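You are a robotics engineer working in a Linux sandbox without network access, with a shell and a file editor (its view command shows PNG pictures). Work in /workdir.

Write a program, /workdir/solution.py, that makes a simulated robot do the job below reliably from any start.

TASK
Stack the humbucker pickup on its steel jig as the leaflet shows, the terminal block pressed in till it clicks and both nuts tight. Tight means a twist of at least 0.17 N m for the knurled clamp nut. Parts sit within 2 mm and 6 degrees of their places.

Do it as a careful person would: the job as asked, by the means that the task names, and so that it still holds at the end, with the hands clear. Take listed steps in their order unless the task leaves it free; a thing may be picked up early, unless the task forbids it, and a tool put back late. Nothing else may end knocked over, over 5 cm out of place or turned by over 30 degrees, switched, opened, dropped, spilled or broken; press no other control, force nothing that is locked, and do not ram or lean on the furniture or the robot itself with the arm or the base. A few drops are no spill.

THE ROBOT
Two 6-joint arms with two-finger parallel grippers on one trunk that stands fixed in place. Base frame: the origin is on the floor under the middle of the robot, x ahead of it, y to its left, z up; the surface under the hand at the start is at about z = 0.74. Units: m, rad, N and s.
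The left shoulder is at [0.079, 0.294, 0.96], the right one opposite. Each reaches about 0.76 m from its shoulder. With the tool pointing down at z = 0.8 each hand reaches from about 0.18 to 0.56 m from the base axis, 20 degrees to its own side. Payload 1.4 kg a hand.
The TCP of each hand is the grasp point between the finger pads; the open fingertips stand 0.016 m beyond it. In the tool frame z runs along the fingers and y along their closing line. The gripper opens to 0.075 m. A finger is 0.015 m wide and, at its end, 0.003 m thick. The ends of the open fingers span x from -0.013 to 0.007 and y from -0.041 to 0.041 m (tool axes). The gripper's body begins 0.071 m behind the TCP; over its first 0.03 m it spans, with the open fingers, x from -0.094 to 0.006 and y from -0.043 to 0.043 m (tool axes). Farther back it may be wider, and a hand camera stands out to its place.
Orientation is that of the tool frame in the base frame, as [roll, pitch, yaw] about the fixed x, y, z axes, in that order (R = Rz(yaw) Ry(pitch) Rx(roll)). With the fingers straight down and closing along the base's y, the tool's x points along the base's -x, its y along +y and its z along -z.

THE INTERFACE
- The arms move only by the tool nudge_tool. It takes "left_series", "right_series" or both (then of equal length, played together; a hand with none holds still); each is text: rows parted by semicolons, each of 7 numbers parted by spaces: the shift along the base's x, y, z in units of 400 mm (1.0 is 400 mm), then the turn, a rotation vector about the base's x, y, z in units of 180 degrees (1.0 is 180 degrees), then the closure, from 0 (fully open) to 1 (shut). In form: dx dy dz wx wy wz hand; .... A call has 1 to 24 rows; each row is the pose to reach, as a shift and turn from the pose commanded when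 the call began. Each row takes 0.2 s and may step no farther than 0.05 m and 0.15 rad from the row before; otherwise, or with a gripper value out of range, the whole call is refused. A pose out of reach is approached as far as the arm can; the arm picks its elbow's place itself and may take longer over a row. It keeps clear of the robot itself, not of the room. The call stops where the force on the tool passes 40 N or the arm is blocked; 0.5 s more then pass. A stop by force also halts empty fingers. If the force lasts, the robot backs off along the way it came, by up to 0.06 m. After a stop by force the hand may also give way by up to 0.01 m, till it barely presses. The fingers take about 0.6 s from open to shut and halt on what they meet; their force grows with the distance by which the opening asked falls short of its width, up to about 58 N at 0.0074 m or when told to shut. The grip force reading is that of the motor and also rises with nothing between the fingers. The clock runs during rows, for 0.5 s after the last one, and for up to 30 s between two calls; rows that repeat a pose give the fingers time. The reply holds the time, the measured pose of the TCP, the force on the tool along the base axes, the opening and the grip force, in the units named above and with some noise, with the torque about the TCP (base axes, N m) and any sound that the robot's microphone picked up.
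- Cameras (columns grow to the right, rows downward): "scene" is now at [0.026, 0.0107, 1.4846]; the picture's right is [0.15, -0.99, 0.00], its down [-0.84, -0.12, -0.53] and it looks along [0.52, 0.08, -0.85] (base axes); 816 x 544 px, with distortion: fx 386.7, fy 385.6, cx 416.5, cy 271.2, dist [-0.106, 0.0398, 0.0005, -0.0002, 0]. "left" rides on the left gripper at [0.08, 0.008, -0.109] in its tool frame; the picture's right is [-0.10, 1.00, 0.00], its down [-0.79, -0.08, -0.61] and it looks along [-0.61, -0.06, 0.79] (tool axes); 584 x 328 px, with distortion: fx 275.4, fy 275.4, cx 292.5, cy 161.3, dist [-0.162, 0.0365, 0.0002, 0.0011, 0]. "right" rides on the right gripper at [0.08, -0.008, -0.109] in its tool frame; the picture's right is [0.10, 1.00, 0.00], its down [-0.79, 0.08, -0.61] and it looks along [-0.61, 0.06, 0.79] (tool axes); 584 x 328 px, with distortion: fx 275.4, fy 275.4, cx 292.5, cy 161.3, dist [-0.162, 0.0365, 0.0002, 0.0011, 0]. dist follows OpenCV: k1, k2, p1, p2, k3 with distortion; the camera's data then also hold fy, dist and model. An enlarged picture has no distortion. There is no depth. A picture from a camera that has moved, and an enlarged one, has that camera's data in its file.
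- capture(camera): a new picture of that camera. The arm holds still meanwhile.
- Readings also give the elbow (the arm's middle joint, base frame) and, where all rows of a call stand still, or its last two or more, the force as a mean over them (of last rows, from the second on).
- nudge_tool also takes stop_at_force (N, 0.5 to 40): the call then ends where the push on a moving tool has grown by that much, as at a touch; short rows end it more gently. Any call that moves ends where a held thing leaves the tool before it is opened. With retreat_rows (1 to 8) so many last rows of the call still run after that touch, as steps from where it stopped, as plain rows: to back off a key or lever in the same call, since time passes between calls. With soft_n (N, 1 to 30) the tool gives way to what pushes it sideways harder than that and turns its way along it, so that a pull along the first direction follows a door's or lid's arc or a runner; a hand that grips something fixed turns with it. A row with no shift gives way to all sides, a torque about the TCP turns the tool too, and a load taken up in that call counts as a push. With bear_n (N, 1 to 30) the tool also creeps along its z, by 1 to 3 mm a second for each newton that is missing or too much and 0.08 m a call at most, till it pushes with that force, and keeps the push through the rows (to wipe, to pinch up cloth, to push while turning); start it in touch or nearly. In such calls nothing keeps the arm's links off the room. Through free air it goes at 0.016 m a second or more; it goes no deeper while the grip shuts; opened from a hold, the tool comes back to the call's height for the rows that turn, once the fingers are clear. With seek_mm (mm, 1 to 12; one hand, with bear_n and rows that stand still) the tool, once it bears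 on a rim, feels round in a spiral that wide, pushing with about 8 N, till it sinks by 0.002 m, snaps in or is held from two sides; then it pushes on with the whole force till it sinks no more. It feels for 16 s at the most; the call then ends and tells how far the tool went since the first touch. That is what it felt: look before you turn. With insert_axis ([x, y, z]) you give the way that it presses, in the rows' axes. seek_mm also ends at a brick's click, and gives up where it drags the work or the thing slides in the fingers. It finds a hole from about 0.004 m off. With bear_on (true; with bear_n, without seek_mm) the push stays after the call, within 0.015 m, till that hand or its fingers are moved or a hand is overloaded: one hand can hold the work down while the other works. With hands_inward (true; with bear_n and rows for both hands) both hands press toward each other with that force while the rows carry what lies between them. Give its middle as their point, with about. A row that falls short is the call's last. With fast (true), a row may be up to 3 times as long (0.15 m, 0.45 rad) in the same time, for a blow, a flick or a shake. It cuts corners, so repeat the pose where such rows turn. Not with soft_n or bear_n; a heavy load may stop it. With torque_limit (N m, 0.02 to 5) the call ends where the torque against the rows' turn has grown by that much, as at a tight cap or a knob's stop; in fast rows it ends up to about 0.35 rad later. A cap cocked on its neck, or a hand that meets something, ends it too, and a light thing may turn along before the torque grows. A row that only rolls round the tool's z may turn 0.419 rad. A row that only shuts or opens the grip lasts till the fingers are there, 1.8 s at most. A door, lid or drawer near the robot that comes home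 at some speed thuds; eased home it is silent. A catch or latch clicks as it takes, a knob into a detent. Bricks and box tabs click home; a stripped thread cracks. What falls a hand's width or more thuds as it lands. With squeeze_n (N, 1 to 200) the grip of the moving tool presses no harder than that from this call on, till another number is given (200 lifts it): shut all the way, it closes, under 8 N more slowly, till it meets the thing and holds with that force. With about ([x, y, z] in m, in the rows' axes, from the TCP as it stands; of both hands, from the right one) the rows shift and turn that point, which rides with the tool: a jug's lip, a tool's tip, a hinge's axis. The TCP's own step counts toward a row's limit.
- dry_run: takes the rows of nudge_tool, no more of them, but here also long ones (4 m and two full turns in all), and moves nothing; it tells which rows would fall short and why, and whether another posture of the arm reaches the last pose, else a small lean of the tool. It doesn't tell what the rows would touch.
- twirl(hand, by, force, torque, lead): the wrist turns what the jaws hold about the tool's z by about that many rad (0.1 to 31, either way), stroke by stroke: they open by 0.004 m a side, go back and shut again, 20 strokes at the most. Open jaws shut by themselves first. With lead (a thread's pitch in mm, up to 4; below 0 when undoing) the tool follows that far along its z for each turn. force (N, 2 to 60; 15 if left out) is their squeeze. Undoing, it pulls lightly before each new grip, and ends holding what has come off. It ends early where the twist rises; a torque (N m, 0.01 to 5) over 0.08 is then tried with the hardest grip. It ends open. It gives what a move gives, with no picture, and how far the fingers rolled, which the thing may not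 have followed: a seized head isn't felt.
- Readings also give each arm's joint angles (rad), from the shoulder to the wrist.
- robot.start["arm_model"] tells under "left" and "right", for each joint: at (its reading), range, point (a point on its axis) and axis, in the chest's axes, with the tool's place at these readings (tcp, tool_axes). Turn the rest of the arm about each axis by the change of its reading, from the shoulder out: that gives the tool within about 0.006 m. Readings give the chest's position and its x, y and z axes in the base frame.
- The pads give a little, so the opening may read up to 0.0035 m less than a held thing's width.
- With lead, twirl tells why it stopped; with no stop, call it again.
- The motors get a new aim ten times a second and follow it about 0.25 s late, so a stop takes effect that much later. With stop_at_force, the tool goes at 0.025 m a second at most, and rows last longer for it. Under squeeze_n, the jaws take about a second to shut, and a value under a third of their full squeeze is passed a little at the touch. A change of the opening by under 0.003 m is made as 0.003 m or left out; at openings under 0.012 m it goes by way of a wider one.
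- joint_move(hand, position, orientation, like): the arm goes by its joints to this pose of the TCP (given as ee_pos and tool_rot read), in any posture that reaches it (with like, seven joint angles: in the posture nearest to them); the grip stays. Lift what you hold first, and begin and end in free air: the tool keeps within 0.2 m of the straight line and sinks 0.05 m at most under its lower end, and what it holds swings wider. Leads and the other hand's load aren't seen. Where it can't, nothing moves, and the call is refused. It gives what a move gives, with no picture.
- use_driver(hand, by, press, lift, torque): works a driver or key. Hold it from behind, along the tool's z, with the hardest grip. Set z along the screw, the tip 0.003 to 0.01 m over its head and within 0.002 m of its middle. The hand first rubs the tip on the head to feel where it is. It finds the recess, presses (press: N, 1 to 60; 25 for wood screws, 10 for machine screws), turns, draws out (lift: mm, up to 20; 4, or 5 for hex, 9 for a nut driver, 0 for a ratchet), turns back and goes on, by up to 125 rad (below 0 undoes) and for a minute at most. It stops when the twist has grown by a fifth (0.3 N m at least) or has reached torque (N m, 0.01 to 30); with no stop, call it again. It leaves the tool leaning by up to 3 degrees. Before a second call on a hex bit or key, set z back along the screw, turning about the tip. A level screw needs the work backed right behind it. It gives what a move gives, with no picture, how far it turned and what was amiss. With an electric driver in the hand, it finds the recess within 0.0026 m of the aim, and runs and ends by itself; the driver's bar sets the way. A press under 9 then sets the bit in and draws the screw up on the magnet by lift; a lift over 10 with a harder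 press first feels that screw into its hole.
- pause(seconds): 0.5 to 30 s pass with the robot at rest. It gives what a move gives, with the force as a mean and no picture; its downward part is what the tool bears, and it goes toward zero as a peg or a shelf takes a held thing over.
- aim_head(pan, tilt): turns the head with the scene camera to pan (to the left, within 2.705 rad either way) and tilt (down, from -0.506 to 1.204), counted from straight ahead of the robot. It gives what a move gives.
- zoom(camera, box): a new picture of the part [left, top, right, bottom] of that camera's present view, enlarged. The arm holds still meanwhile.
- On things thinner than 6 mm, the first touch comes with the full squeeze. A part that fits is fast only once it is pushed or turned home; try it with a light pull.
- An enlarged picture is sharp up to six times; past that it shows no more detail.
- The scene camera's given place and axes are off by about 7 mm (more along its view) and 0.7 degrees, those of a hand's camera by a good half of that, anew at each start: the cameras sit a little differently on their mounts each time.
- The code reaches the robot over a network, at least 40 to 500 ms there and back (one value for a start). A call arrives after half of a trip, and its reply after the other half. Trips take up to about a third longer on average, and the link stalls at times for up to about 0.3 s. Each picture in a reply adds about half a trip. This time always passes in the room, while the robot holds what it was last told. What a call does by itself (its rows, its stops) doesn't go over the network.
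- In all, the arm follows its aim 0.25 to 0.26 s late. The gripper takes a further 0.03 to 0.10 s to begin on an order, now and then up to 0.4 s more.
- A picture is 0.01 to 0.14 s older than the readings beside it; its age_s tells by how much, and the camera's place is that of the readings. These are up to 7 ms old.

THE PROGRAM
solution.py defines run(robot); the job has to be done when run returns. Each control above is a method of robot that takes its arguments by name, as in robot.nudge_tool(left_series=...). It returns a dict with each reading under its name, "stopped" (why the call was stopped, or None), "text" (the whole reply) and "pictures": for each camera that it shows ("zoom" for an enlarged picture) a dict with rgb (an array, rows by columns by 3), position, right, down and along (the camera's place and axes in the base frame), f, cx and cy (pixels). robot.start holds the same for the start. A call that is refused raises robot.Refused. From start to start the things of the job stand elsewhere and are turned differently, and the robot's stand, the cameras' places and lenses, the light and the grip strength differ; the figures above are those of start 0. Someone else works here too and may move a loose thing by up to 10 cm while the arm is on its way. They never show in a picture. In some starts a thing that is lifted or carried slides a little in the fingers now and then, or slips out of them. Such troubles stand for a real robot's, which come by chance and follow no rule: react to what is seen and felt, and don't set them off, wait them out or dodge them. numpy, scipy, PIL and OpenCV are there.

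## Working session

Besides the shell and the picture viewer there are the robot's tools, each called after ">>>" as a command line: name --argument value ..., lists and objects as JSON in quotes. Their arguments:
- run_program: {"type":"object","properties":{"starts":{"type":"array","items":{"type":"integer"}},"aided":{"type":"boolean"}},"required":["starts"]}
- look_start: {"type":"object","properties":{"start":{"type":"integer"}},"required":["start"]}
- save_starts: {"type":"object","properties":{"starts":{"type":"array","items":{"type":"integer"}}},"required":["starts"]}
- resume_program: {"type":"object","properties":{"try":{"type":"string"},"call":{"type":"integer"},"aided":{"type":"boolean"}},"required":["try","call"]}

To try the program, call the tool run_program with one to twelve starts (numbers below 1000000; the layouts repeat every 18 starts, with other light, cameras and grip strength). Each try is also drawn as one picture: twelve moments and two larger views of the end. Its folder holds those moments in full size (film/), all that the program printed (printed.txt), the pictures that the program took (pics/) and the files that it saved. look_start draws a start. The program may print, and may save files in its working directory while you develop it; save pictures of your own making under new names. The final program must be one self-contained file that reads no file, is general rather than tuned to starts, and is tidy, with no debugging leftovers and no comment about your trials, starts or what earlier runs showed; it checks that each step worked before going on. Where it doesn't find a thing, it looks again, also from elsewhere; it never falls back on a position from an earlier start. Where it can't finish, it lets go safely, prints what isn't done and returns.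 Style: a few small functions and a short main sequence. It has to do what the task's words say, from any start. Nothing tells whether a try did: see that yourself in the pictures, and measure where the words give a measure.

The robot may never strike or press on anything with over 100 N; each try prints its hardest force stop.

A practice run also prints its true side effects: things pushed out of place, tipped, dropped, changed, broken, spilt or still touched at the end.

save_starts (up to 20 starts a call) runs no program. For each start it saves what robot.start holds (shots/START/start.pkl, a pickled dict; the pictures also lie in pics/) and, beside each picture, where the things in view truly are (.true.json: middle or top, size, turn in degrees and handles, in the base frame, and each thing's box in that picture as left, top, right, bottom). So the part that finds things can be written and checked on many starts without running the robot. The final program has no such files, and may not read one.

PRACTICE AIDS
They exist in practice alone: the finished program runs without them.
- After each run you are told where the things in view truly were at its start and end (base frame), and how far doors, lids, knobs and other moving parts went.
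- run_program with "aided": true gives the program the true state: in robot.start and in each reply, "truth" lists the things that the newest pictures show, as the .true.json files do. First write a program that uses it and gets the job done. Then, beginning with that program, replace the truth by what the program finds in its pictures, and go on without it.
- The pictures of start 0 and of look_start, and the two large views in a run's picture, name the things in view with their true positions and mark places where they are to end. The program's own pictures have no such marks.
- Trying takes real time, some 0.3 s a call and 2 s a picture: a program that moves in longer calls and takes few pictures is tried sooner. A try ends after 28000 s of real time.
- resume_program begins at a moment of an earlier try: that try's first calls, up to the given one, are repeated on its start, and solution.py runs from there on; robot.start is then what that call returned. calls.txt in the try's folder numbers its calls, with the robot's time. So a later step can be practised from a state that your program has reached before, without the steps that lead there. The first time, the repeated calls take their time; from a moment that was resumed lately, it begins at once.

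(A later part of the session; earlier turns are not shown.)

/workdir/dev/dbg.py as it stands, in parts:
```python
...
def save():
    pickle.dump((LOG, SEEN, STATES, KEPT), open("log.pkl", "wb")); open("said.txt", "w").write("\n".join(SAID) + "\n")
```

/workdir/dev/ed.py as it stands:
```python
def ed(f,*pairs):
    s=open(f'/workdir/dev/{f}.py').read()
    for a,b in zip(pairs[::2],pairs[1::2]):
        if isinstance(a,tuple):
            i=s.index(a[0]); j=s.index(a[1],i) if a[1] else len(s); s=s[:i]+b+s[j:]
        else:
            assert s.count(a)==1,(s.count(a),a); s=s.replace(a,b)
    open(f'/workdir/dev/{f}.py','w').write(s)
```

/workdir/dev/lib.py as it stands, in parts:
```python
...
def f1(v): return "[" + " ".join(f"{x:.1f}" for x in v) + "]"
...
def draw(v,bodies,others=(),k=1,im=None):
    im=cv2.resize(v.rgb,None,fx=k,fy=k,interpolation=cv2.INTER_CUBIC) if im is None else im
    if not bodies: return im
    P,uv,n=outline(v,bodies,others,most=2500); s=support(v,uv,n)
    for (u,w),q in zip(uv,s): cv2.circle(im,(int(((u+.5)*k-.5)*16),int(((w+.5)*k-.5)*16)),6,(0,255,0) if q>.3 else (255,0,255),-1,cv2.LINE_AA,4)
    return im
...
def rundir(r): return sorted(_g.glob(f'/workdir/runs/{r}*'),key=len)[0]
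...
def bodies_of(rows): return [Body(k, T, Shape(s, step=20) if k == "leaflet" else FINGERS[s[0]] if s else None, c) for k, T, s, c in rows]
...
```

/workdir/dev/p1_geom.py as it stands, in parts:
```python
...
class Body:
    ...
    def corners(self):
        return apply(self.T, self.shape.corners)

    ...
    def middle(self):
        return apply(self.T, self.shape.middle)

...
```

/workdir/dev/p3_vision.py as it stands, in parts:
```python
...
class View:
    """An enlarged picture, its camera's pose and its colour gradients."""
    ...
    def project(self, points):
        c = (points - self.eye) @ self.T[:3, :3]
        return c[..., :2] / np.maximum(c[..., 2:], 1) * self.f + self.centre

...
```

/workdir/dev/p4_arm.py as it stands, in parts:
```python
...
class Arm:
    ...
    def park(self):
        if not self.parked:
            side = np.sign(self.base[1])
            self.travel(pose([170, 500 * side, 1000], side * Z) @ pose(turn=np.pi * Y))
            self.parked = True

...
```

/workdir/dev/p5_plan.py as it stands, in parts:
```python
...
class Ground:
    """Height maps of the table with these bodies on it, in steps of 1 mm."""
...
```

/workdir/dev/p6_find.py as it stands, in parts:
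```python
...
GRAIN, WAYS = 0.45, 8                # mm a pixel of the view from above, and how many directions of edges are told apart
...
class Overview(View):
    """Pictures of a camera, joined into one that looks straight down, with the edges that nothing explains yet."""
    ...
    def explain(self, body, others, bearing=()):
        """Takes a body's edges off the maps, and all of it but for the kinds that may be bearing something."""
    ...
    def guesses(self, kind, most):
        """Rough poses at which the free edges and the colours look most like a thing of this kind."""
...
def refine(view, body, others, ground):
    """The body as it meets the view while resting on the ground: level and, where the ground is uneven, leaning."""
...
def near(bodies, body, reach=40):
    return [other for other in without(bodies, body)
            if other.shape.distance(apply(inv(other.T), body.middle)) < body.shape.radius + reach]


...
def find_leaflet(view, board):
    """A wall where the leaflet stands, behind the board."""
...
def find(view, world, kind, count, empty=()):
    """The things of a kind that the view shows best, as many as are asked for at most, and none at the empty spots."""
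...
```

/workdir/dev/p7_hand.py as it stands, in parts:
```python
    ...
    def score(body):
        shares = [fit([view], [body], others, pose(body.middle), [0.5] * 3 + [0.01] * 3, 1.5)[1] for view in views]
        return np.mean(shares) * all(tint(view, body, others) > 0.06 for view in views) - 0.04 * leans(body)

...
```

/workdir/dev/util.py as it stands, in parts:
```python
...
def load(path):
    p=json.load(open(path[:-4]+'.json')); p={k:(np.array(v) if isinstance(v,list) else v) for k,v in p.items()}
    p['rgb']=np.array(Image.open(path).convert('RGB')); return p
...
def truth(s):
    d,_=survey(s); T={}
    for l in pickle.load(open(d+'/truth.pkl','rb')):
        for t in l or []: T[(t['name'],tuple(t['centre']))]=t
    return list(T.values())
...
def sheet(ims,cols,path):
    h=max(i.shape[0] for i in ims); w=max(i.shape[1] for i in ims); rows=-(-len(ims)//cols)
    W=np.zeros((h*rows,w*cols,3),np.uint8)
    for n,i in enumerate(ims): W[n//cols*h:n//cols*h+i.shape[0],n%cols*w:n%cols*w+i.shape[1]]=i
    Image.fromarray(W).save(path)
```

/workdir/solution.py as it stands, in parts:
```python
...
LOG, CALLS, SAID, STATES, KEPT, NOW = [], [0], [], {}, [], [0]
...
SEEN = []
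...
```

```bash
cd /workdir/dev; python - <<'E'
from ed import ed
ed('p9_job','''        for arm in self.arms:
            arm.park()
        whole =''','''        for arm in self.arms:
            arm.park()
        self.view = None
        whole =''',
'''        view = Overview(arm.camera, arm.tool @ arm.mount, middle)
''','''        self.view = None
        view = Overview(arm.camera, arm.tool @ arm.mount, middle)
''')
E
cd ../runs; grep -v "  close\|  hold\|lower to\|lean\|press " 029_start38/said.txt | sed -n 1,95p | cut -c1-165
```

```text
2 checkpoint 0
13 survey pl0.69 co0.94 cob0.61 coc0.27 bl0.76 nu0.88 sl0.79 sl0.67 pob0.80 pos0.75 pob0.73 pob0.70 pos0.65 pob0.63 pos0.57 pos0.55
20 bearings left 0.81 [-2.3 5.7 0.7][-1.0 -0.2 3.7] jig up [-1.3 0.1 57.3]
29 bearings right 0.75 [-0.1 -0.9 0.2][-2.7 -0.5 0.5] jig up [-1.8 0.1 57.3]
29 1 plate  at [425.1 274.9 766.5] left cost 3 tilt 5 skew 0 rest False
34  pick 0.70 0.93 tint 0.65  part [0.0 -0.0 0.0][-0.0 -0.0 0.0] err [-3.0 6.3 1.8][-1.0 -0.3 4.0] miss [1.1 2.5 31.6][-1.0 -0.2 1.7]
36  pick 0.00 0.89 tint 0.66  part [0.0 0.5 0.0][-0.0 -0.0 -0.1] err [-2.7 6.8 1.1][-1.0 -0.3 4.0] miss [0.3 0.0 -0.1][0.0 0.1 0.1]
41  wide 0.87 0.84 stack [0.7 -0.0 0.1][-0.0 -0.1 -0.0] err [-0.2 7.0 0.0][-0.7 -0.0 3.7] miss [-4.5 2.1 49.3][0.2 -0.1 0.7]
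43  hover miss [-0.4 0.7 3.7][0.4 0.2 -0.0]
45  stir 3 miss [0.1 1.8 -9.8][0.6 0.3 0.1]
54  placed 0.92 tint 0.65 off [-0.0 0.4 -0.3][0.5 -0.1 -0.2]
54 checkpoint 2
54 2 block  at [573.1 -2.8 756.0] right cost 34 tilt 35 skew 0 rest [304.1 104.5 745.0]
60  pick 0.78 0.92 tint 1.00  part [-0.0 -0.0 0.0][0.0 -0.0 0.0] err [-1.7 0.1 -5.1][-2.6 0.3 -0.1] miss [-2.3 -1.3 15.1][-1.5 0.4 0.5]
62  touched -1.0
64  pick 0.00 0.76 tint 0.96  part [-0.3 -0.1 0.0][0.0 -0.0 0.3] err [-0.6 -0.2 -6.6][-2.6 0.3 -0.1] miss [2.4 -0.0 -0.0][0.2 -0.6 -0.2]
66  pick 0.00 0.78 tint 0.98  part [-0.2 -0.1 0.0][0.0 -0.0 -0.1] err [-0.4 -0.8 -6.5][-2.6 0.3 -0.1] miss [0.6 -1.3 1.2][-0.2 -0.1 0.0]
73  rest err [3.0 -6.6 -7.8][-2.3 -0.4 -0.2] miss [-0.8 0.1 1.6][0.0 0.1 0.1]
75 2 block  at [303.4 109.1 745.0] left cost 23 tilt -35 skew 0 rest False
81  pick 0.89 0.92 tint 0.87  part [0.0 0.0 -0.0][-0.0 0.0 -0.0] err [4.4 9.3 2.1][-0.2 2.1 2.8] miss [3.8 2.6 19.3][0.0 1.3 2.3]
83  touched 0.8
85  pick 0.00 0.89 tint 0.87  part [0.0 0.0 0.0][-0.0 -0.0 0.6] err [4.6 8.5 2.8][-0.2 2.1 2.8] miss [-0.2 0.2 -0.1][0.5 0.2 -0.3]
87 TROUBLE 2: it can't be put there in this grip
87 checkpoint 2
92  rest err [-1.4 7.1 -0.2][-1.0 -0.3 2.5] miss [0.1 -0.2 1.5][0.1 -0.1 -0.2]
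104 stack 0.93
104 survey co0.95 cob0.62 bl0.65 nu0.88 sl0.80 sl0.63 pob0.79 pob0.74 pos0.73 pob0.68 pos0.67 pob0.61 pos0.58 pos0.56
104 2 block  at [344.7 168.2 745.0] left cost 24 tilt -35 skew 0 rest False
108  pick 0.73 0.65 tint 0.88  part [0.0 -0.2 0.0][0.0 -0.0 0.1] err [1.7 12.6 -0.8][-2.2 0.8 2.1] miss [1.0 3.7 17.1][-1.1 1.3 1.1]
110  touched -0.9
112  pick 0.00 0.87 tint 0.88  part [0.0 0.0 0.0][0.0 0.0 0.6] err [1.8 12.3 -1.7][-2.2 0.8 2.1] miss [-0.1 1.0 0.1][0.7 -0.1 -0.8]
117  wide 0.79 0.84 stack [-0.2 0.0 -0.0][-0.0 -0.2 0.4] err [-1.8 11.4 -0.9][-1.0 3.2 2.0] miss [-4.5 3.0 16.0][-0.4 1.8 0.2]
120  hover miss [-0.5 0.6 5.4][0.0 1.3 -0.4]
123  hover miss [-0.2 -0.1 4.9][0.0 -0.5 -0.1]
126  stir 3 miss [-1.6 1.2 -0.2][0.6 0.3 0.1]
128  stir 4 miss [-0.3 -0.8 -3.8][0.1 -0.2 -0.3]
134   ! ['heard: snap'] snap
141  placed 0.88 tint 0.66 off [-0.3 -0.2 0.9][1.4 -0.2 0.1]
141 checkpoint 3
153 survey co0.95 cob0.62 nu0.88 sl0.80 sl0.63 pob0.79 pob0.74 pos0.73 pob0.68 pos0.67 pob0.61 pos0.58 pos0.56 coc0.38 nu0.56
153 3 coil cream at [443.0 49.5 789.0] left cost 22 tilt -8 skew 0 rest False
158  pick 0.87 0.21 tint 0.10  part [-0.2 0.5 -0.2][0.1 -0.1 0.4] err [-0.2 8.6 3.2][-1.0 2.3 2.3] miss [-13.6 33.7 30.8][0.1 0.4 -0.0]
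158 TROUBLE 3: it is not where it was
158 checkpoint 3
169 stack 0.94
169 survey co0.95 cob0.63 nu0.88 sl0.81 sl0.63 pob0.79 pos0.73 pob0.73 pob0.71 pos0.64 pob0.60 pos0.57 pos0.54
178 survey co0.95 cob0.63 nu0.88 sl0.81 sl0.63 pob0.79 pos0.73 pob0.73 pob0.71 pos0.64 pob0.60 pos0.57 pos0.54 coc0.29 nu0.54
188  examine coil 0.29 [453.4 49.2 787.2] up [0.0 0.8 0.6]: 0.24 [459.6 39.2 795.0] up [0.1 0.7 0.8]
188 survey co0.95 cob0.63 nu0.88 sl0.81 sl0.63 pob0.79 pos0.73 pob0.73 pob0.71 pos0.64 pob0.60 pos0.57 pos0.54 nu0.54
196 survey co0.95 cob0.63 nu0.88 sl0.81 sl0.63 pob0.79 pos0.73 pob0.73 pob0.71 pos0.64 pob0.60 pos0.57 pos0.54 nu0.54 cob0.22
196 TROUBLE 3: it is not to be seen
196 checkpoint 3
205 stack 0.94
205 survey co0.95 cob0.62 nu0.88 sl0.80 sl0.66 pob0.78 pos0.77 pob0.74 pob0.70 pos0.67 pob0.61 pos0.56 pos0.54
214 survey co0.95 cob0.62 nu0.88 sl0.80 sl0.66 pob0.78 pos0.77 pob0.74 pob0.70 pos0.67 pob0.61 pos0.56 pos0.54 cob0.34 nu0.56
225 survey co0.95 cob0.62 nu0.88 sl0.80 sl0.66 pob0.78 pos0.77 pob0.74 pob0.70 pos0.67 pob0.61 pos0.56 pos0.54 cob0.34 nu0.56 cob0.29
225 TROUBLE 3: it is not to be seen
225 checkpoint 3
234 stack 0.94
234 survey co0.95 cob0.64 coc0.26 nu0.88 sl0.81 sl0.64 pob0.79 pos0.75 pob0.74 pob0.71 pos0.67 pob0.61 pos0.55 pos0.54
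242  examine coil 0.26 [610.5 323.4 759.0] up [-0.0 -0.0 1.0]: 0.61 [609.9 323.4 760.2] up [-0.0 -0.0 1.0]
242 3 coil cream at [609.9 323.4 760.2] left cost 14 tilt 40 skew 0 rest False
245  pick 0.73 0.55 tint 0.75  part [-0.0 0.0 0.0][-0.0 -0.0 0.0] err [-2.5 6.8 2.6][-2.2 1.5 3.0] miss [2.2 -4.6 20.4][-0.9 0.5 0.9]
247  pick 0.00 0.56 tint 0.78  part [-0.1 0.1 0.0][-0.0 -0.0 0.9] err [-2.2 6.9 2.3][-2.2 1.5 3.0] miss [-0.2 -1.0 -2.1][-0.3 0.4 -0.8]
249  pick 0.00 0.52 tint 0.78  part [-0.0 0.1 0.0][-0.0 -0.0 -0.1] err [-3.1 6.9 1.6][-2.2 1.5 3.0] miss [0.1 0.4 0.6][0.3 -0.3 0.2]
254  wide 0.82 0.91 stack [0.9 -0.2 1.1][0.0 -0.2 -0.3] err [-1.3 6.2 -1.9][-2.2 0.1 2.2] miss [-0.3 1.5 29.0][-0.1 -0.5 0.0]
256  hover miss [-4.0 2.4 -1.7][-0.1 0.9 -0.9]
258  hover miss [-1.2 1.0 2.7][-0.3 0.3 -0.1]
260  hover miss [-1.8 0.7 3.3][0.4 0.1 -0.2]
262  hover miss [0.3 -1.3 4.9][-0.4 0.2 0.0]
265  stir 3 miss [-6.2 2.1 -9.0][0.7 1.6 -0.9]
267  hover miss [-0.8 1.2 2.7][0.7 0.3 -0.3]
270  stir 3 miss [-5.3 3.0 -9.2][1.2 1.6 -0.7]
272  hover miss [-0.0 -1.6 5.6][-0.4 -0.0 -0.1]
275  stir 3 miss [-6.2 3.9 -8.5][0.9 1.3 -0.5]
277  hover miss [-0.5 -0.5 4.4][1.1 -0.0 -0.3]
280  stir 3 miss [-6.3 4.0 -8.8][1.1 1.5 -0.4]
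282  hover miss [-0.7 -0.7 4.3][1.0 0.0 -0.2]
285  stir 3 miss [-6.7 3.7 -8.9][1.2 1.6 -0.6]
287  hover miss [-1.0 -1.2 6.0][-0.5 -0.5 -0.3]
290  stir 3 miss [-6.1 4.2 -8.9][1.3 1.6 -0.4]
290 TROUBLE 3: it doesn't go in
290 checkpoint 3
295  rest err [-2.9 5.9 1.5][-0.9 2.0 2.3] miss [1.3 -0.9 3.6][-0.4 -0.3 -0.0]
307 stack 0.93
307 survey co0.95 cob0.62 coc0.44 nu0.89 sl0.81 sl0.65 pob0.79 pos0.75 pob0.71 pob0.70 pos0.66 pob0.59 pos0.55 pos0.54
315  examine coil 0.44 [347.6 136.1 748.0] up [0.0 0.0 1.0]: 0.97 [347.9 136.6 748.8] up [0.0 -0.0 1.0]
315 3 coil cream at [347.9 136.6 748.8] left cost 3 tilt 9 skew 0 rest False
317  pick 0.86 0.90 tint 0.94  part [0.0 -0.0 -0.0][0.0 -0.0 -0.0] err [-2.3 7.5 -0.9][-1.0 0.4 3.8] miss [1.2 -0.6 18.3][-0.3 -0.2 0.6]
319  pick 0.00 0.91 tint 0.94  part [-0.0 -0.1 -0.0][0.0 -0.0 -0.1] err [-1.7 7.5 -0.9][-1.0 0.4 3.8] miss [-0.6 0.1 -0.7][-0.1 0.1 0.1]
324  wide 0.90 0.92 stack [0.1 -0.1 0.4][-0.0 -0.9 -0.2] err [-0.8 6.5 -0.8][-0.8 0.0 3.6] miss [-1.6 2.6 25.2][0.4 0.1 -0.1]
326  hover miss [0.8 0.1 6.9][0.1 -0.0 0.3]
328  stir 3 miss [-0.6 1.0 -9.4][0.2 0.4 0.2]
334  placed 0.96 tint 0.90 off [-0.1 0.3 -0.1][0.8 -0.2 -0.3]
334 checkpoint 4
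```

```bash
cd /workdir/dev; export OMP_NUM_THREADS=1 OPENBLAS_NUM_THREADS=1; cat > t_kept.py <<'E'
# t_kept.py RUN index x y half : crop of a kept overview round a world point
from lib import *
import sys
d=rundir(sys.argv[1]); LOG,SEEN,STATES,KEPT=pickle.load(open(d+'/log.pkl','rb')); print([k[0] for k in KEPT])
ims=[]
for idx in sys.argv[2].split(','):
    n,jpg,f,c,T,rows=KEPT[int(idx)]; v=View({'rgb':cv2.imdecode(jpg,1),'f':f,'cx':c[0],'cy':c[1]},T)
    x,y,h=map(float,sys.argv[3:6]); u,w=v.project(np.array([x,y,760])).astype(int); h=int(h/GRAIN)
    im=v.rgb.copy() if 'raw' in sys.argv else draw(v,bodies_of(rows)[4:]); crop=im[max(0,w-h):w+h,max(0,u-int(1.3*h)):u+int(1.3*h)]
    ims.append(cv2.resize(crop,(520,400),interpolation=cv2.INTER_AREA))
sheet(ims,min(len(ims),3),'/tmp/a.png')
E
python t_kept.py 029_start38 0,1,3 600 300 110 raw
```

```text
[13, 104, 153, 169, 178, 188, 196, 205, 214, 225, 234, 307, 802]
```

View /tmp/a.png

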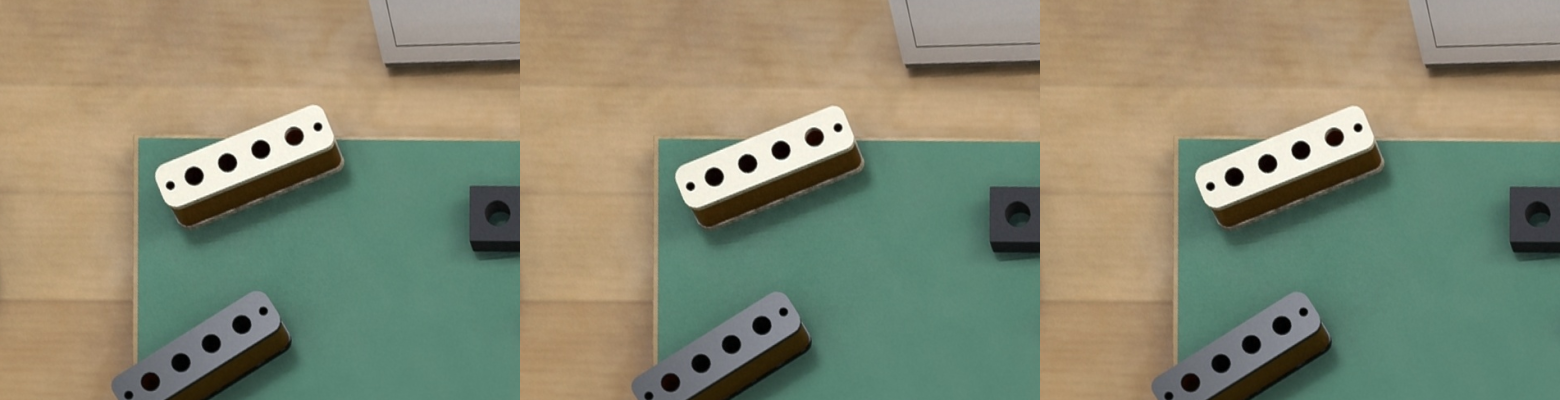

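```bash
cd /workdir/dev; export OMP_NUM_THREADS=1 OPENBLAS_NUM_THREADS=1; python - <<'E'
from lib import *
for t in truth(2):
    if 'coil' in t['name'] or 'nut' in t['name']: print({k:v for k,v in t.items() if k in('name','centre','tilt','size','turn')})
E
ls ../runs/029_start38; python t_kept.py 029_start38 0,10 610 320 60 >/dev/null; cp /tmp/a.png /tmp/b.png; python show.py x0.9 029_start38 242 245; python - <<'E'
from PIL import Image
a=Image.open('/tmp/a.png'); b=Image.open('/tmp/b.png'); c=Image.new('RGB',(max(a.width,b.width),a.height+b.height)); c.paste(b,(0,0)); c.paste(a,(0,b.height)); c.save('/tmp/c.png')
E
```

```text
{'name': 'pickup coil', 'centre': [0.618, 0.302, 0.759], 'size': [0.096, 0.024, 0.016], 'tilt': 0}
{'name': 'pickup coil', 'centre': [0.513, 0.327, 0.759], 'size': [0.096, 0.024, 0.016], 'tilt': 0}
{'name': 'knurled clamp nut', 'centre': [0.632, 0.125, 0.757], 'size': [0.025, 0.025, 0.012], 'tilt': 0}
calls.txt
film
film.png
log.pkl
pics
printed.txt
said.txt
solution.py
2
```

View /tmp/c.png

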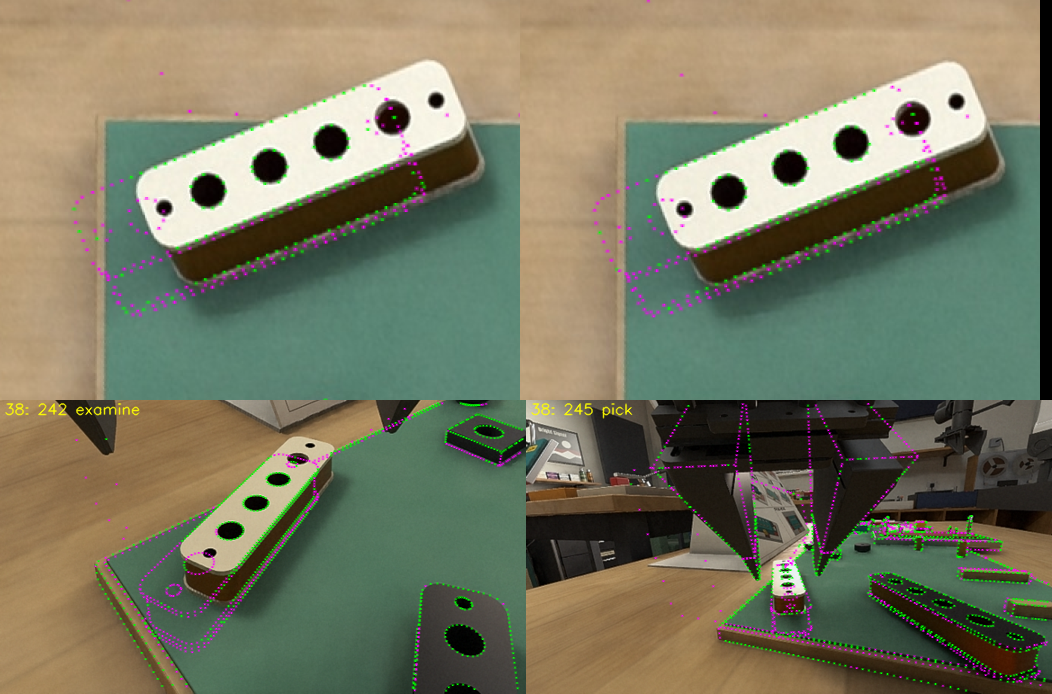

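```bash
cd /workdir/dev; export OMP_NUM_THREADS=1 OPENBLAS_NUM_THREADS=1; cat > t_ov.py <<'E'
from lib import *
def overview(run,idx):
    d=rundir(run); LOG,SEEN,STATES,KEPT=pickle.load(open(d+'/log.pkl','rb')); n,jpg,f,c,T,rows=KEPT[idx]; rgb=cv2.imdecode(jpg,1)
    class O(Overview):
        def joined(s,views,shape): s.T,s.f,s.centre=T,f,c; return rgb,np.ones(shape,bool)
    return O(None,T,np.zeros(3)),bodies_of(rows)
if __name__=='__main__':
    v,W=overview('029_start38',0)
    F=[b for b in W if b.kind in('board','tray','holder','riser','leaflet')]
    for b in F: v.explain(b,[])
    print([b.corners.round() for b in F if b.kind=='leaflet'])
    for k in('jig','plate','cover'): F+=find(v,F,k,1)
    g=Ground(F)
    for b in v.guesses('coil',6):
        if b.middle[0]>580: print(f1(b.middle),f1(b.T[:3,2]),f1(b.T[:3,0]),[(f1(r.middle),round(v.score(r,near(F,r)),2)) for r in refine(v,b,near(F,b),g)])
    im=v.rgb.copy(); im[v.bare==0]//=2; Image.fromarray(im[:700,:1100]).save('/tmp/c.png')
E
python t_ov.py
```

```text
[array([[ 788., -191.,  740.],
       [ 765., -191.,  740.],
       [ 755., -190.,  740.],
       [ 743., -188.,  740.],
       [ 715., -183.,  740.],
       [ 710., -182.,  740.],
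       [ 708., -182.,  740.],
       [ 653.,  241.,  740.],
       [ 653.,  285.,  740.],
       [ 653.,  347.,  740.],
       [ 654.,  354.,  740.],
       [ 697.,  354.,  740.],
       [ 722.,  342.,  740.],
       [ 783.,  273.,  740.],
       [ 813., -191.,  860.],
       [ 790., -191.,  860.],
       [ 780., -190.,  860.],
       [ 768., -188.,  860.],
       [ 740., -183.,  860.],
       [ 735., -182.,  860.],
       [ 733., -182.,  860.],
       [ 678.,  241.,  860.],
       [ 678.,  285.,  860.],
       [ 678.,  347.,  860.],
       [ 679.,  354.,  860.],
       [ 722.,  354.,  860.],
       [ 747.,  342.,  860.],
       [ 808.,  273.,  860.]])]
[598.2 296.3 765.0] [0.6 0.3 0.7] [-0.4 0.9 0.0] []
[598.2 298.8 765.0] [0.6 0.2 0.7] [-0.3 1.0 0.0] []
[609.9 302.1 767.2] [0.1 -0.1 1.0] [0.5 -0.8 -0.2] []
[610.6 301.2 759.0] [0.0 0.0 1.0] [-0.1 1.0 0.0] [('[612.2 303.6 759.0]', np.float64(0.19))]
[610.6 301.2 759.0] [0.0 0.0 1.0] [-0.2 1.0 0.0] [('[612.5 303.8 759.0]', np.float64(0.2))]
[602.1 298.2 762.6] [0.3 0.1 0.9] [-0.4 0.9 0.0] []
[602.1 298.2 762.6] [0.3 0.2 0.9] [-0.4 0.9 0.0] []
[604.1 300.5 763.0] [1.0 0.3 0.0] [-0.3 1.0 0.0] [('[606.0 300.6 763.0]', np.float64(0.22))]
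[609.9 302.1 767.2] [0.1 -0.2 1.0] [0.5 -0.9 -0.2] []
[601.5 297.9 763.0] [0.9 0.4 0.0] [-0.4 0.9 0.0] [('[601.6 298.5 763.0]', np.float64(0.09))]
[610.4 327.2 759.0] [0.0 0.0 1.0] [-0.3 1.0 0.0] [('[610.6 323.5 759.0]', np.float64(0.26))]
[615.8 464.5 763.0] [0.7 -0.7 0.0] [0.7 0.7 0.0] [('[626.5 473.5 752.0]', np.float64(0.07))]
```

View /tmp/c.png

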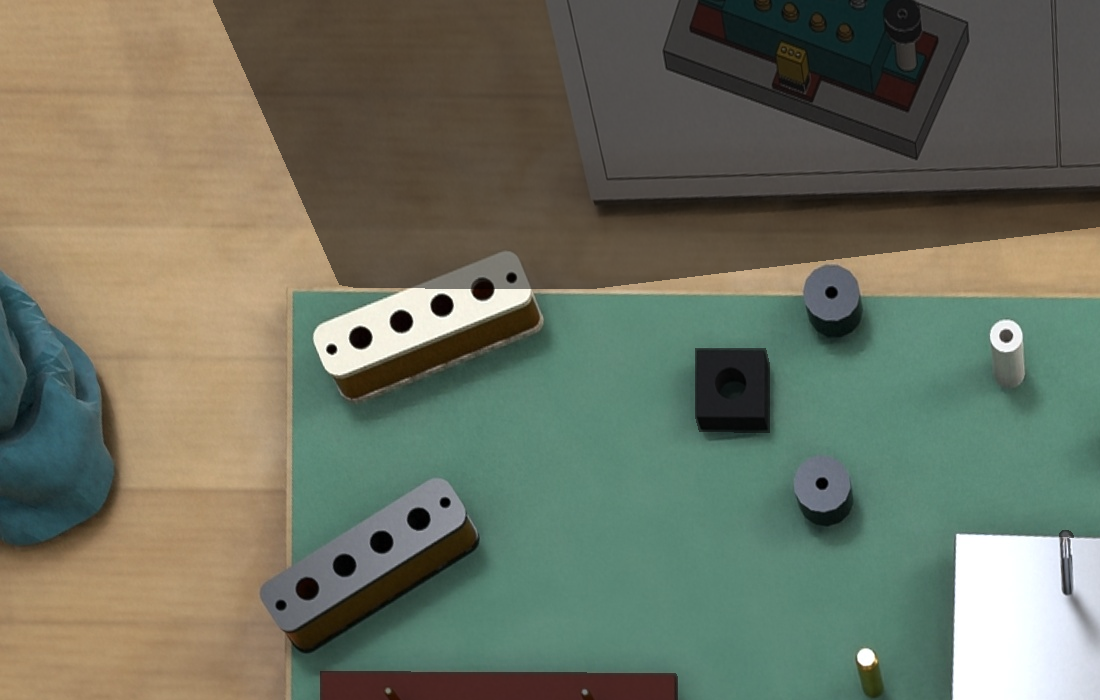

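```bash
cd /workdir/dev; export OMP_NUM_THREADS=1 OPENBLAS_NUM_THREADS=1; cat > t_leaf.py <<'E'
from t_ov import *
import glob
ims=[]
for d in sorted(glob.glob('/workdir/runs/02[3-9]*')):
    run=d.split('/')[-1]
    try: LOG,SEEN,STATES,KEPT=pickle.load(open(d+'/log.pkl','rb'))
    except Exception as e: continue
    n,jpg,f,c,T,rows=KEPT[0]; rgb=cv2.imdecode(jpg,1); W=bodies_of(rows); v=View({'rgb':rgb,'f':f,'cx':c[0],'cy':c[1]},T)
    L=[b for b in W if b.kind=='leaflet']; r,g,b=np.moveaxis(cv2.blur(rgb,(5,5)).astype(float)+6,-1,0)
    board=W[0]; u,w=v.project(board.middle).astype(int)
    wood=(r/b)[w+330:w+380,u-500:u+500]; top=(r/b)[:max(30,w-420),u-150:u+150]; back=(r/b)[:max(30,w-300),:]
    im=cv2.resize(rgb[:w],None,fx=.19,fy=.19,interpolation=cv2.INTER_AREA)
    if L: cv2.polylines(im,[(v.project(L[0].corners[L[0].corners[:,2]<741])*.19).astype(np.int32)],True,(255,0,255),1)
    cv2.putText(im,run[2:3]+'_'+run[9:],(2,12),0,.45,(0,0,255)); ims.append(cv2.resize(im,(380,105)))
    print(run,'wood',np.percentile(wood,[1,50]).round(2).tolist(),'leaf',np.percentile(top,[25,50]).round(2).tolist(),'back',np.percentile(back,[20,40,60,80]).round(2).tolist())
sheet(ims,4,'/tmp/a.png')
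E
python t_leaf.py
```

```text
023_start0 wood [1.58, 1.67] leaf [0.63, 1.1] back [1.11, 1.6, 1.66, 1.71]
023_start5 wood [1.52, 1.58] leaf [1.02, 1.02] back [1.02, 1.12, 1.59, 1.65]
023_start7 wood [1.55, 1.67] leaf [0.92, 1.02] back [1.03, 1.56, 1.65, 1.73]
023_start9 wood [1.45, 1.57] leaf [0.94, 1.01] back [1.05, 1.51, 1.58, 1.7]
024_start20 wood [0.92, 1.6] leaf [1.05, 1.06] back [1.07, 1.58, 1.63, 1.71]
024_start21 wood [1.59, 1.67] leaf [1.05, 1.07] back [1.09, 1.6, 1.67, 1.72]
024_start22 wood [1.51, 1.66] leaf [1.05, 1.07] back [1.1, 1.6, 1.65, 1.73]
024_start30 wood [0.95, 1.6] leaf [1.05, 1.07] back [1.08, 1.57, 1.66, 1.71]
025_start26 wood [0.89, 1.64] leaf [1.03, 1.05] back [1.07, 1.61, 1.67, 1.79]
025_start28 wood [0.9, 1.63] leaf [0.65, 1.04] back [1.06, 1.55, 1.61, 1.66]
025_start31 wood [1.58, 1.66] leaf [1.08, 1.1] back [1.1, 1.6, 1.67, 1.72]
025_start33 wood [1.57, 1.64] leaf [0.62, 1.02] back [1.03, 1.54, 1.65, 1.7]
025_start34 wood [1.57, 1.62] leaf [0.74, 1.06] back [1.06, 1.35, 1.6, 1.64]
025_start35 wood [0.88, 1.6] leaf [0.96, 1.05] back [1.05, 1.52, 1.59, 1.69]
025_start39 wood [1.57, 1.66] leaf [1.02, 1.04] back [1.06, 1.57, 1.66, 1.78]
025_start48 wood [0.9, 1.63] leaf [1.04, 1.06] back [1.07, 1.62, 1.69, 1.8]
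027_start26 wood [0.89, 1.64] leaf [1.03, 1.05] back [1.07, 1.61, 1.67, 1.79]
027_start28 wood [0.9, 1.63] leaf [0.65, 1.04] back [1.06, 1.55, 1.61, 1.66]
027_start35 wood [0.89, 1.6] leaf [0.96, 1.05] back [1.05, 1.52, 1.59, 1.69]
027_start39 wood [1.57, 1.66] leaf [1.03, 1.04] back [1.06, 1.57, 1.65, 1.77]
028_start52 wood [1.63, 1.69] leaf [0.71, 1.07] back [1.08, 1.48, 1.71, 1.76]
028_start53 wood [0.95, 1.69] leaf [1.04, 1.08] back [1.1, 1.58, 1.66, 1.72]
028_start57 wood [1.55, 1.66] leaf [1.02, 1.03] back [1.06, 1.56, 1.64, 1.72]
028_start66 wood [0.99, 1.69] leaf [1.08, 1.1] back [1.11, 1.61, 1.69, 1.74]
029_start19 wood [1.51, 1.62] leaf [0.57, 1.04] back [1.06, 1.57, 1.62, 1.71]
029_start24 wood [1.57, 1.68] leaf [1.0, 1.02] back [1.04, 1.58, 1.65, 1.74]
029_start29 wood [1.57, 1.62] leaf [1.03, 1.05] back [1.07, 1.57, 1.63, 1.68]
029_start32 wood [1.54, 1.62] leaf [1.04, 1.05] back [1.06, 1.57, 1.65, 1.72]
029_start38 wood [0.92, 1.5] leaf [1.03, 1.04] back [1.06, 1.48, 1.56, 1.74]
029_start44 wood [0.91, 1.64] leaf [1.07, 1.09] back [1.12, 1.6, 1.64, 1.69]
029_start46 wood [0.93, 1.68] leaf [0.63, 1.06] back [1.09, 1.55, 1.62, 1.68]
029_start84 wood [0.89, 1.56] leaf [1.02, 1.04] back [1.05, 1.54, 1.6, 1.71]
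```

View /tmp/a.png

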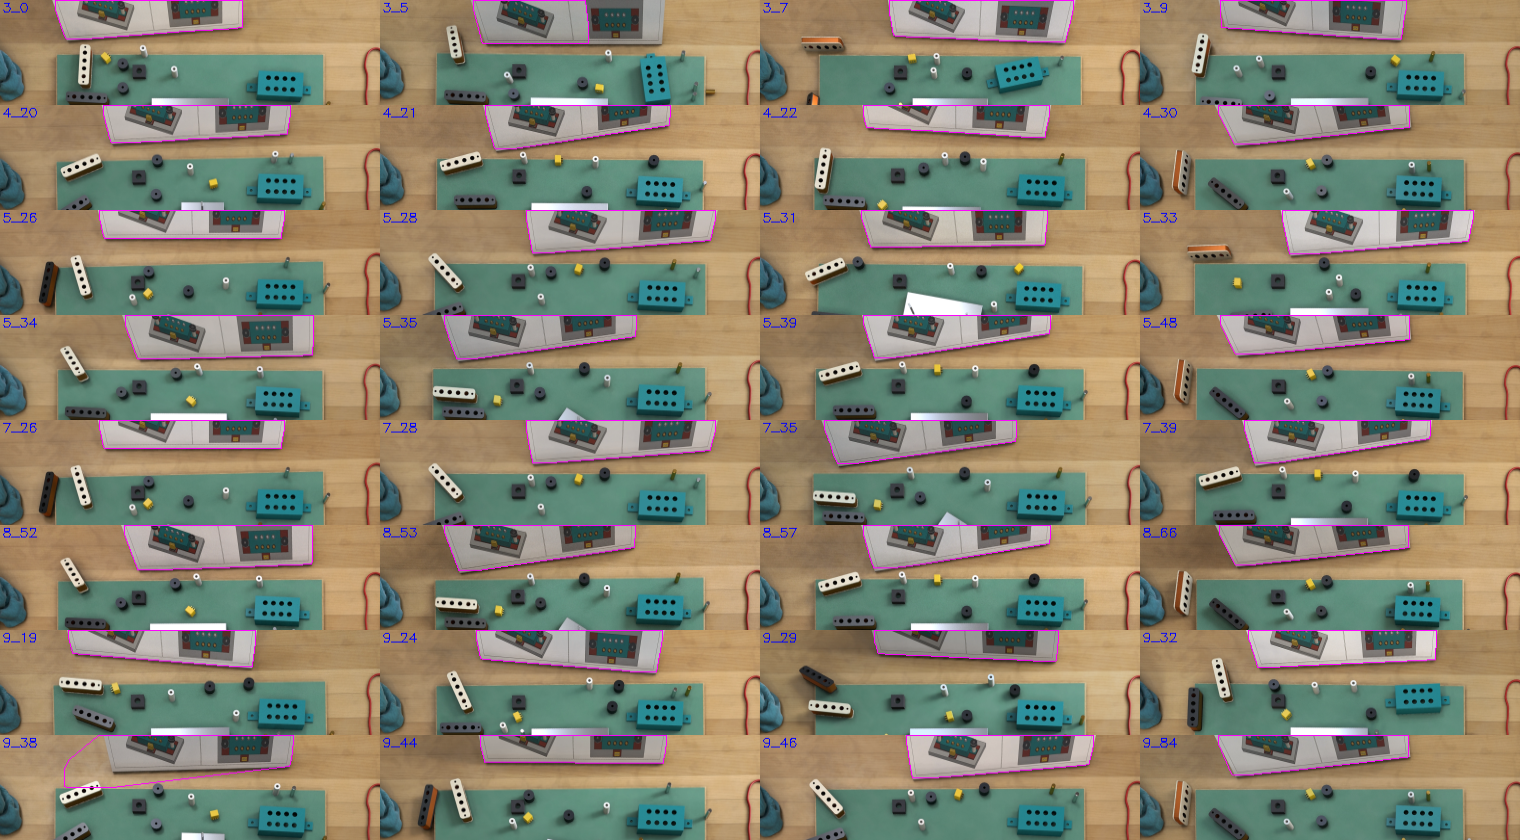

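```bash
cd /workdir/dev; export OMP_NUM_THREADS=1 OPENBLAS_NUM_THREADS=1; python - <<'E'
from ed import ed
ed('p6_find','''    mask = (view.colours["grey"] & ~view.colours["dark"]).astype(np.uint8)
''','''    red, _, blue = cv2.split(cv2.blur(view.rgb, (3, 3)))
    mask = (view.colours["grey"] & (0.8 * red < blue) & (red > 70)).astype(np.uint8)
''')
E
cat > t_leaf.py <<'E'
from t_ov import *
import glob
ims=[]
for d in sorted(glob.glob('/workdir/runs/02[3-9]*')):
    run=d.split('/')[-1]
    if run[:3]=='027' or not glob.glob(d+'/log.pkl'): continue
    v,W=overview(run,0); L=find_leaflet(v,W[0]); u,w=v.project(W[0].middle).astype(int)
    im=cv2.resize(v.rgb[:w],None,fx=.19,fy=.19,interpolation=cv2.INTER_AREA)
    if L: cv2.polylines(im,[(v.project(L[0].corners[L[0].corners[:,2]<741])*.19).astype(np.int32)],True,(255,0,255),1)
    cv2.putText(im,run[2:3]+'_'+run[9:],(2,12),0,.45,(0,0,255)); ims.append(cv2.resize(im,(300,80)))
sheet(ims,4,'/tmp/a.png')
E
python t_leaf.py; cp /tmp/a.png /tmp/b.png; sed -i 's/F=\[b for b in W if b.kind in(.board.,.tray.,.holder.,.riser.,.leaflet.)\]/F=W[:4]+find_leaflet(v,W[0])/; s/^    print(\[b.corners.*//' t_ov.py; python t_ov.py
```

```text
[618.5 306.5 759.0] [0.0 0.0 1.0] [-0.4 0.9 0.0] [('[617.9 305.8 759.0]', np.float64(0.44))]
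[612.5 302.1 767.2] [-0.0 0.2 1.0] [-0.2 1.0 -0.2] []
[612.5 302.1 767.2] [0.1 -0.1 1.0] [0.5 -0.8 -0.2] []
[613.7 304.0 765.0] [-0.6 -0.3 0.7] [0.4 -0.9 0.0] []
[618.5 306.5 759.0] [0.0 0.0 1.0] [-0.3 1.0 0.0] [('[617.9 305.8 759.0]', np.float64(0.44))]
[617.6 306.0 762.6] [-0.3 -0.1 0.9] [0.4 -0.9 0.0] [('[617.6 305.6 759.6]', np.float64(0.44))]
[598.2 296.3 765.0] [0.6 0.3 0.7] [-0.4 0.9 0.0] []
[612.5 300.8 762.6] [0.3 0.1 0.9] [-0.4 0.9 0.0] []
[621.4 306.6 765.0] [0.6 0.3 0.7] [-0.4 0.9 0.0] [('[616.4 304.3 765.8]', np.float64(0.22))]
[614.4 308.2 763.0] [0.9 0.4 0.0] [-0.4 0.9 0.0] [('[616.7 305.4 763.0]', np.float64(0.18))]
[604.1 300.5 763.0] [1.0 0.3 0.0] [-0.3 1.0 0.0] [('[606.0 300.6 763.0]', np.float64(0.22))]
[615.8 464.5 763.0] [0.7 -0.7 0.0] [0.7 0.7 0.0] [('[626.5 473.5 752.0]', np.float64(0.07))]
[606.4 328.7 763.0] [0.9 0.4 0.0] [-0.4 0.9 0.0] [('[607.9 326.6 763.0]', np.float64(0.12)), ('[597.4 320.4 776.0]', np.float64(0.09))]
```

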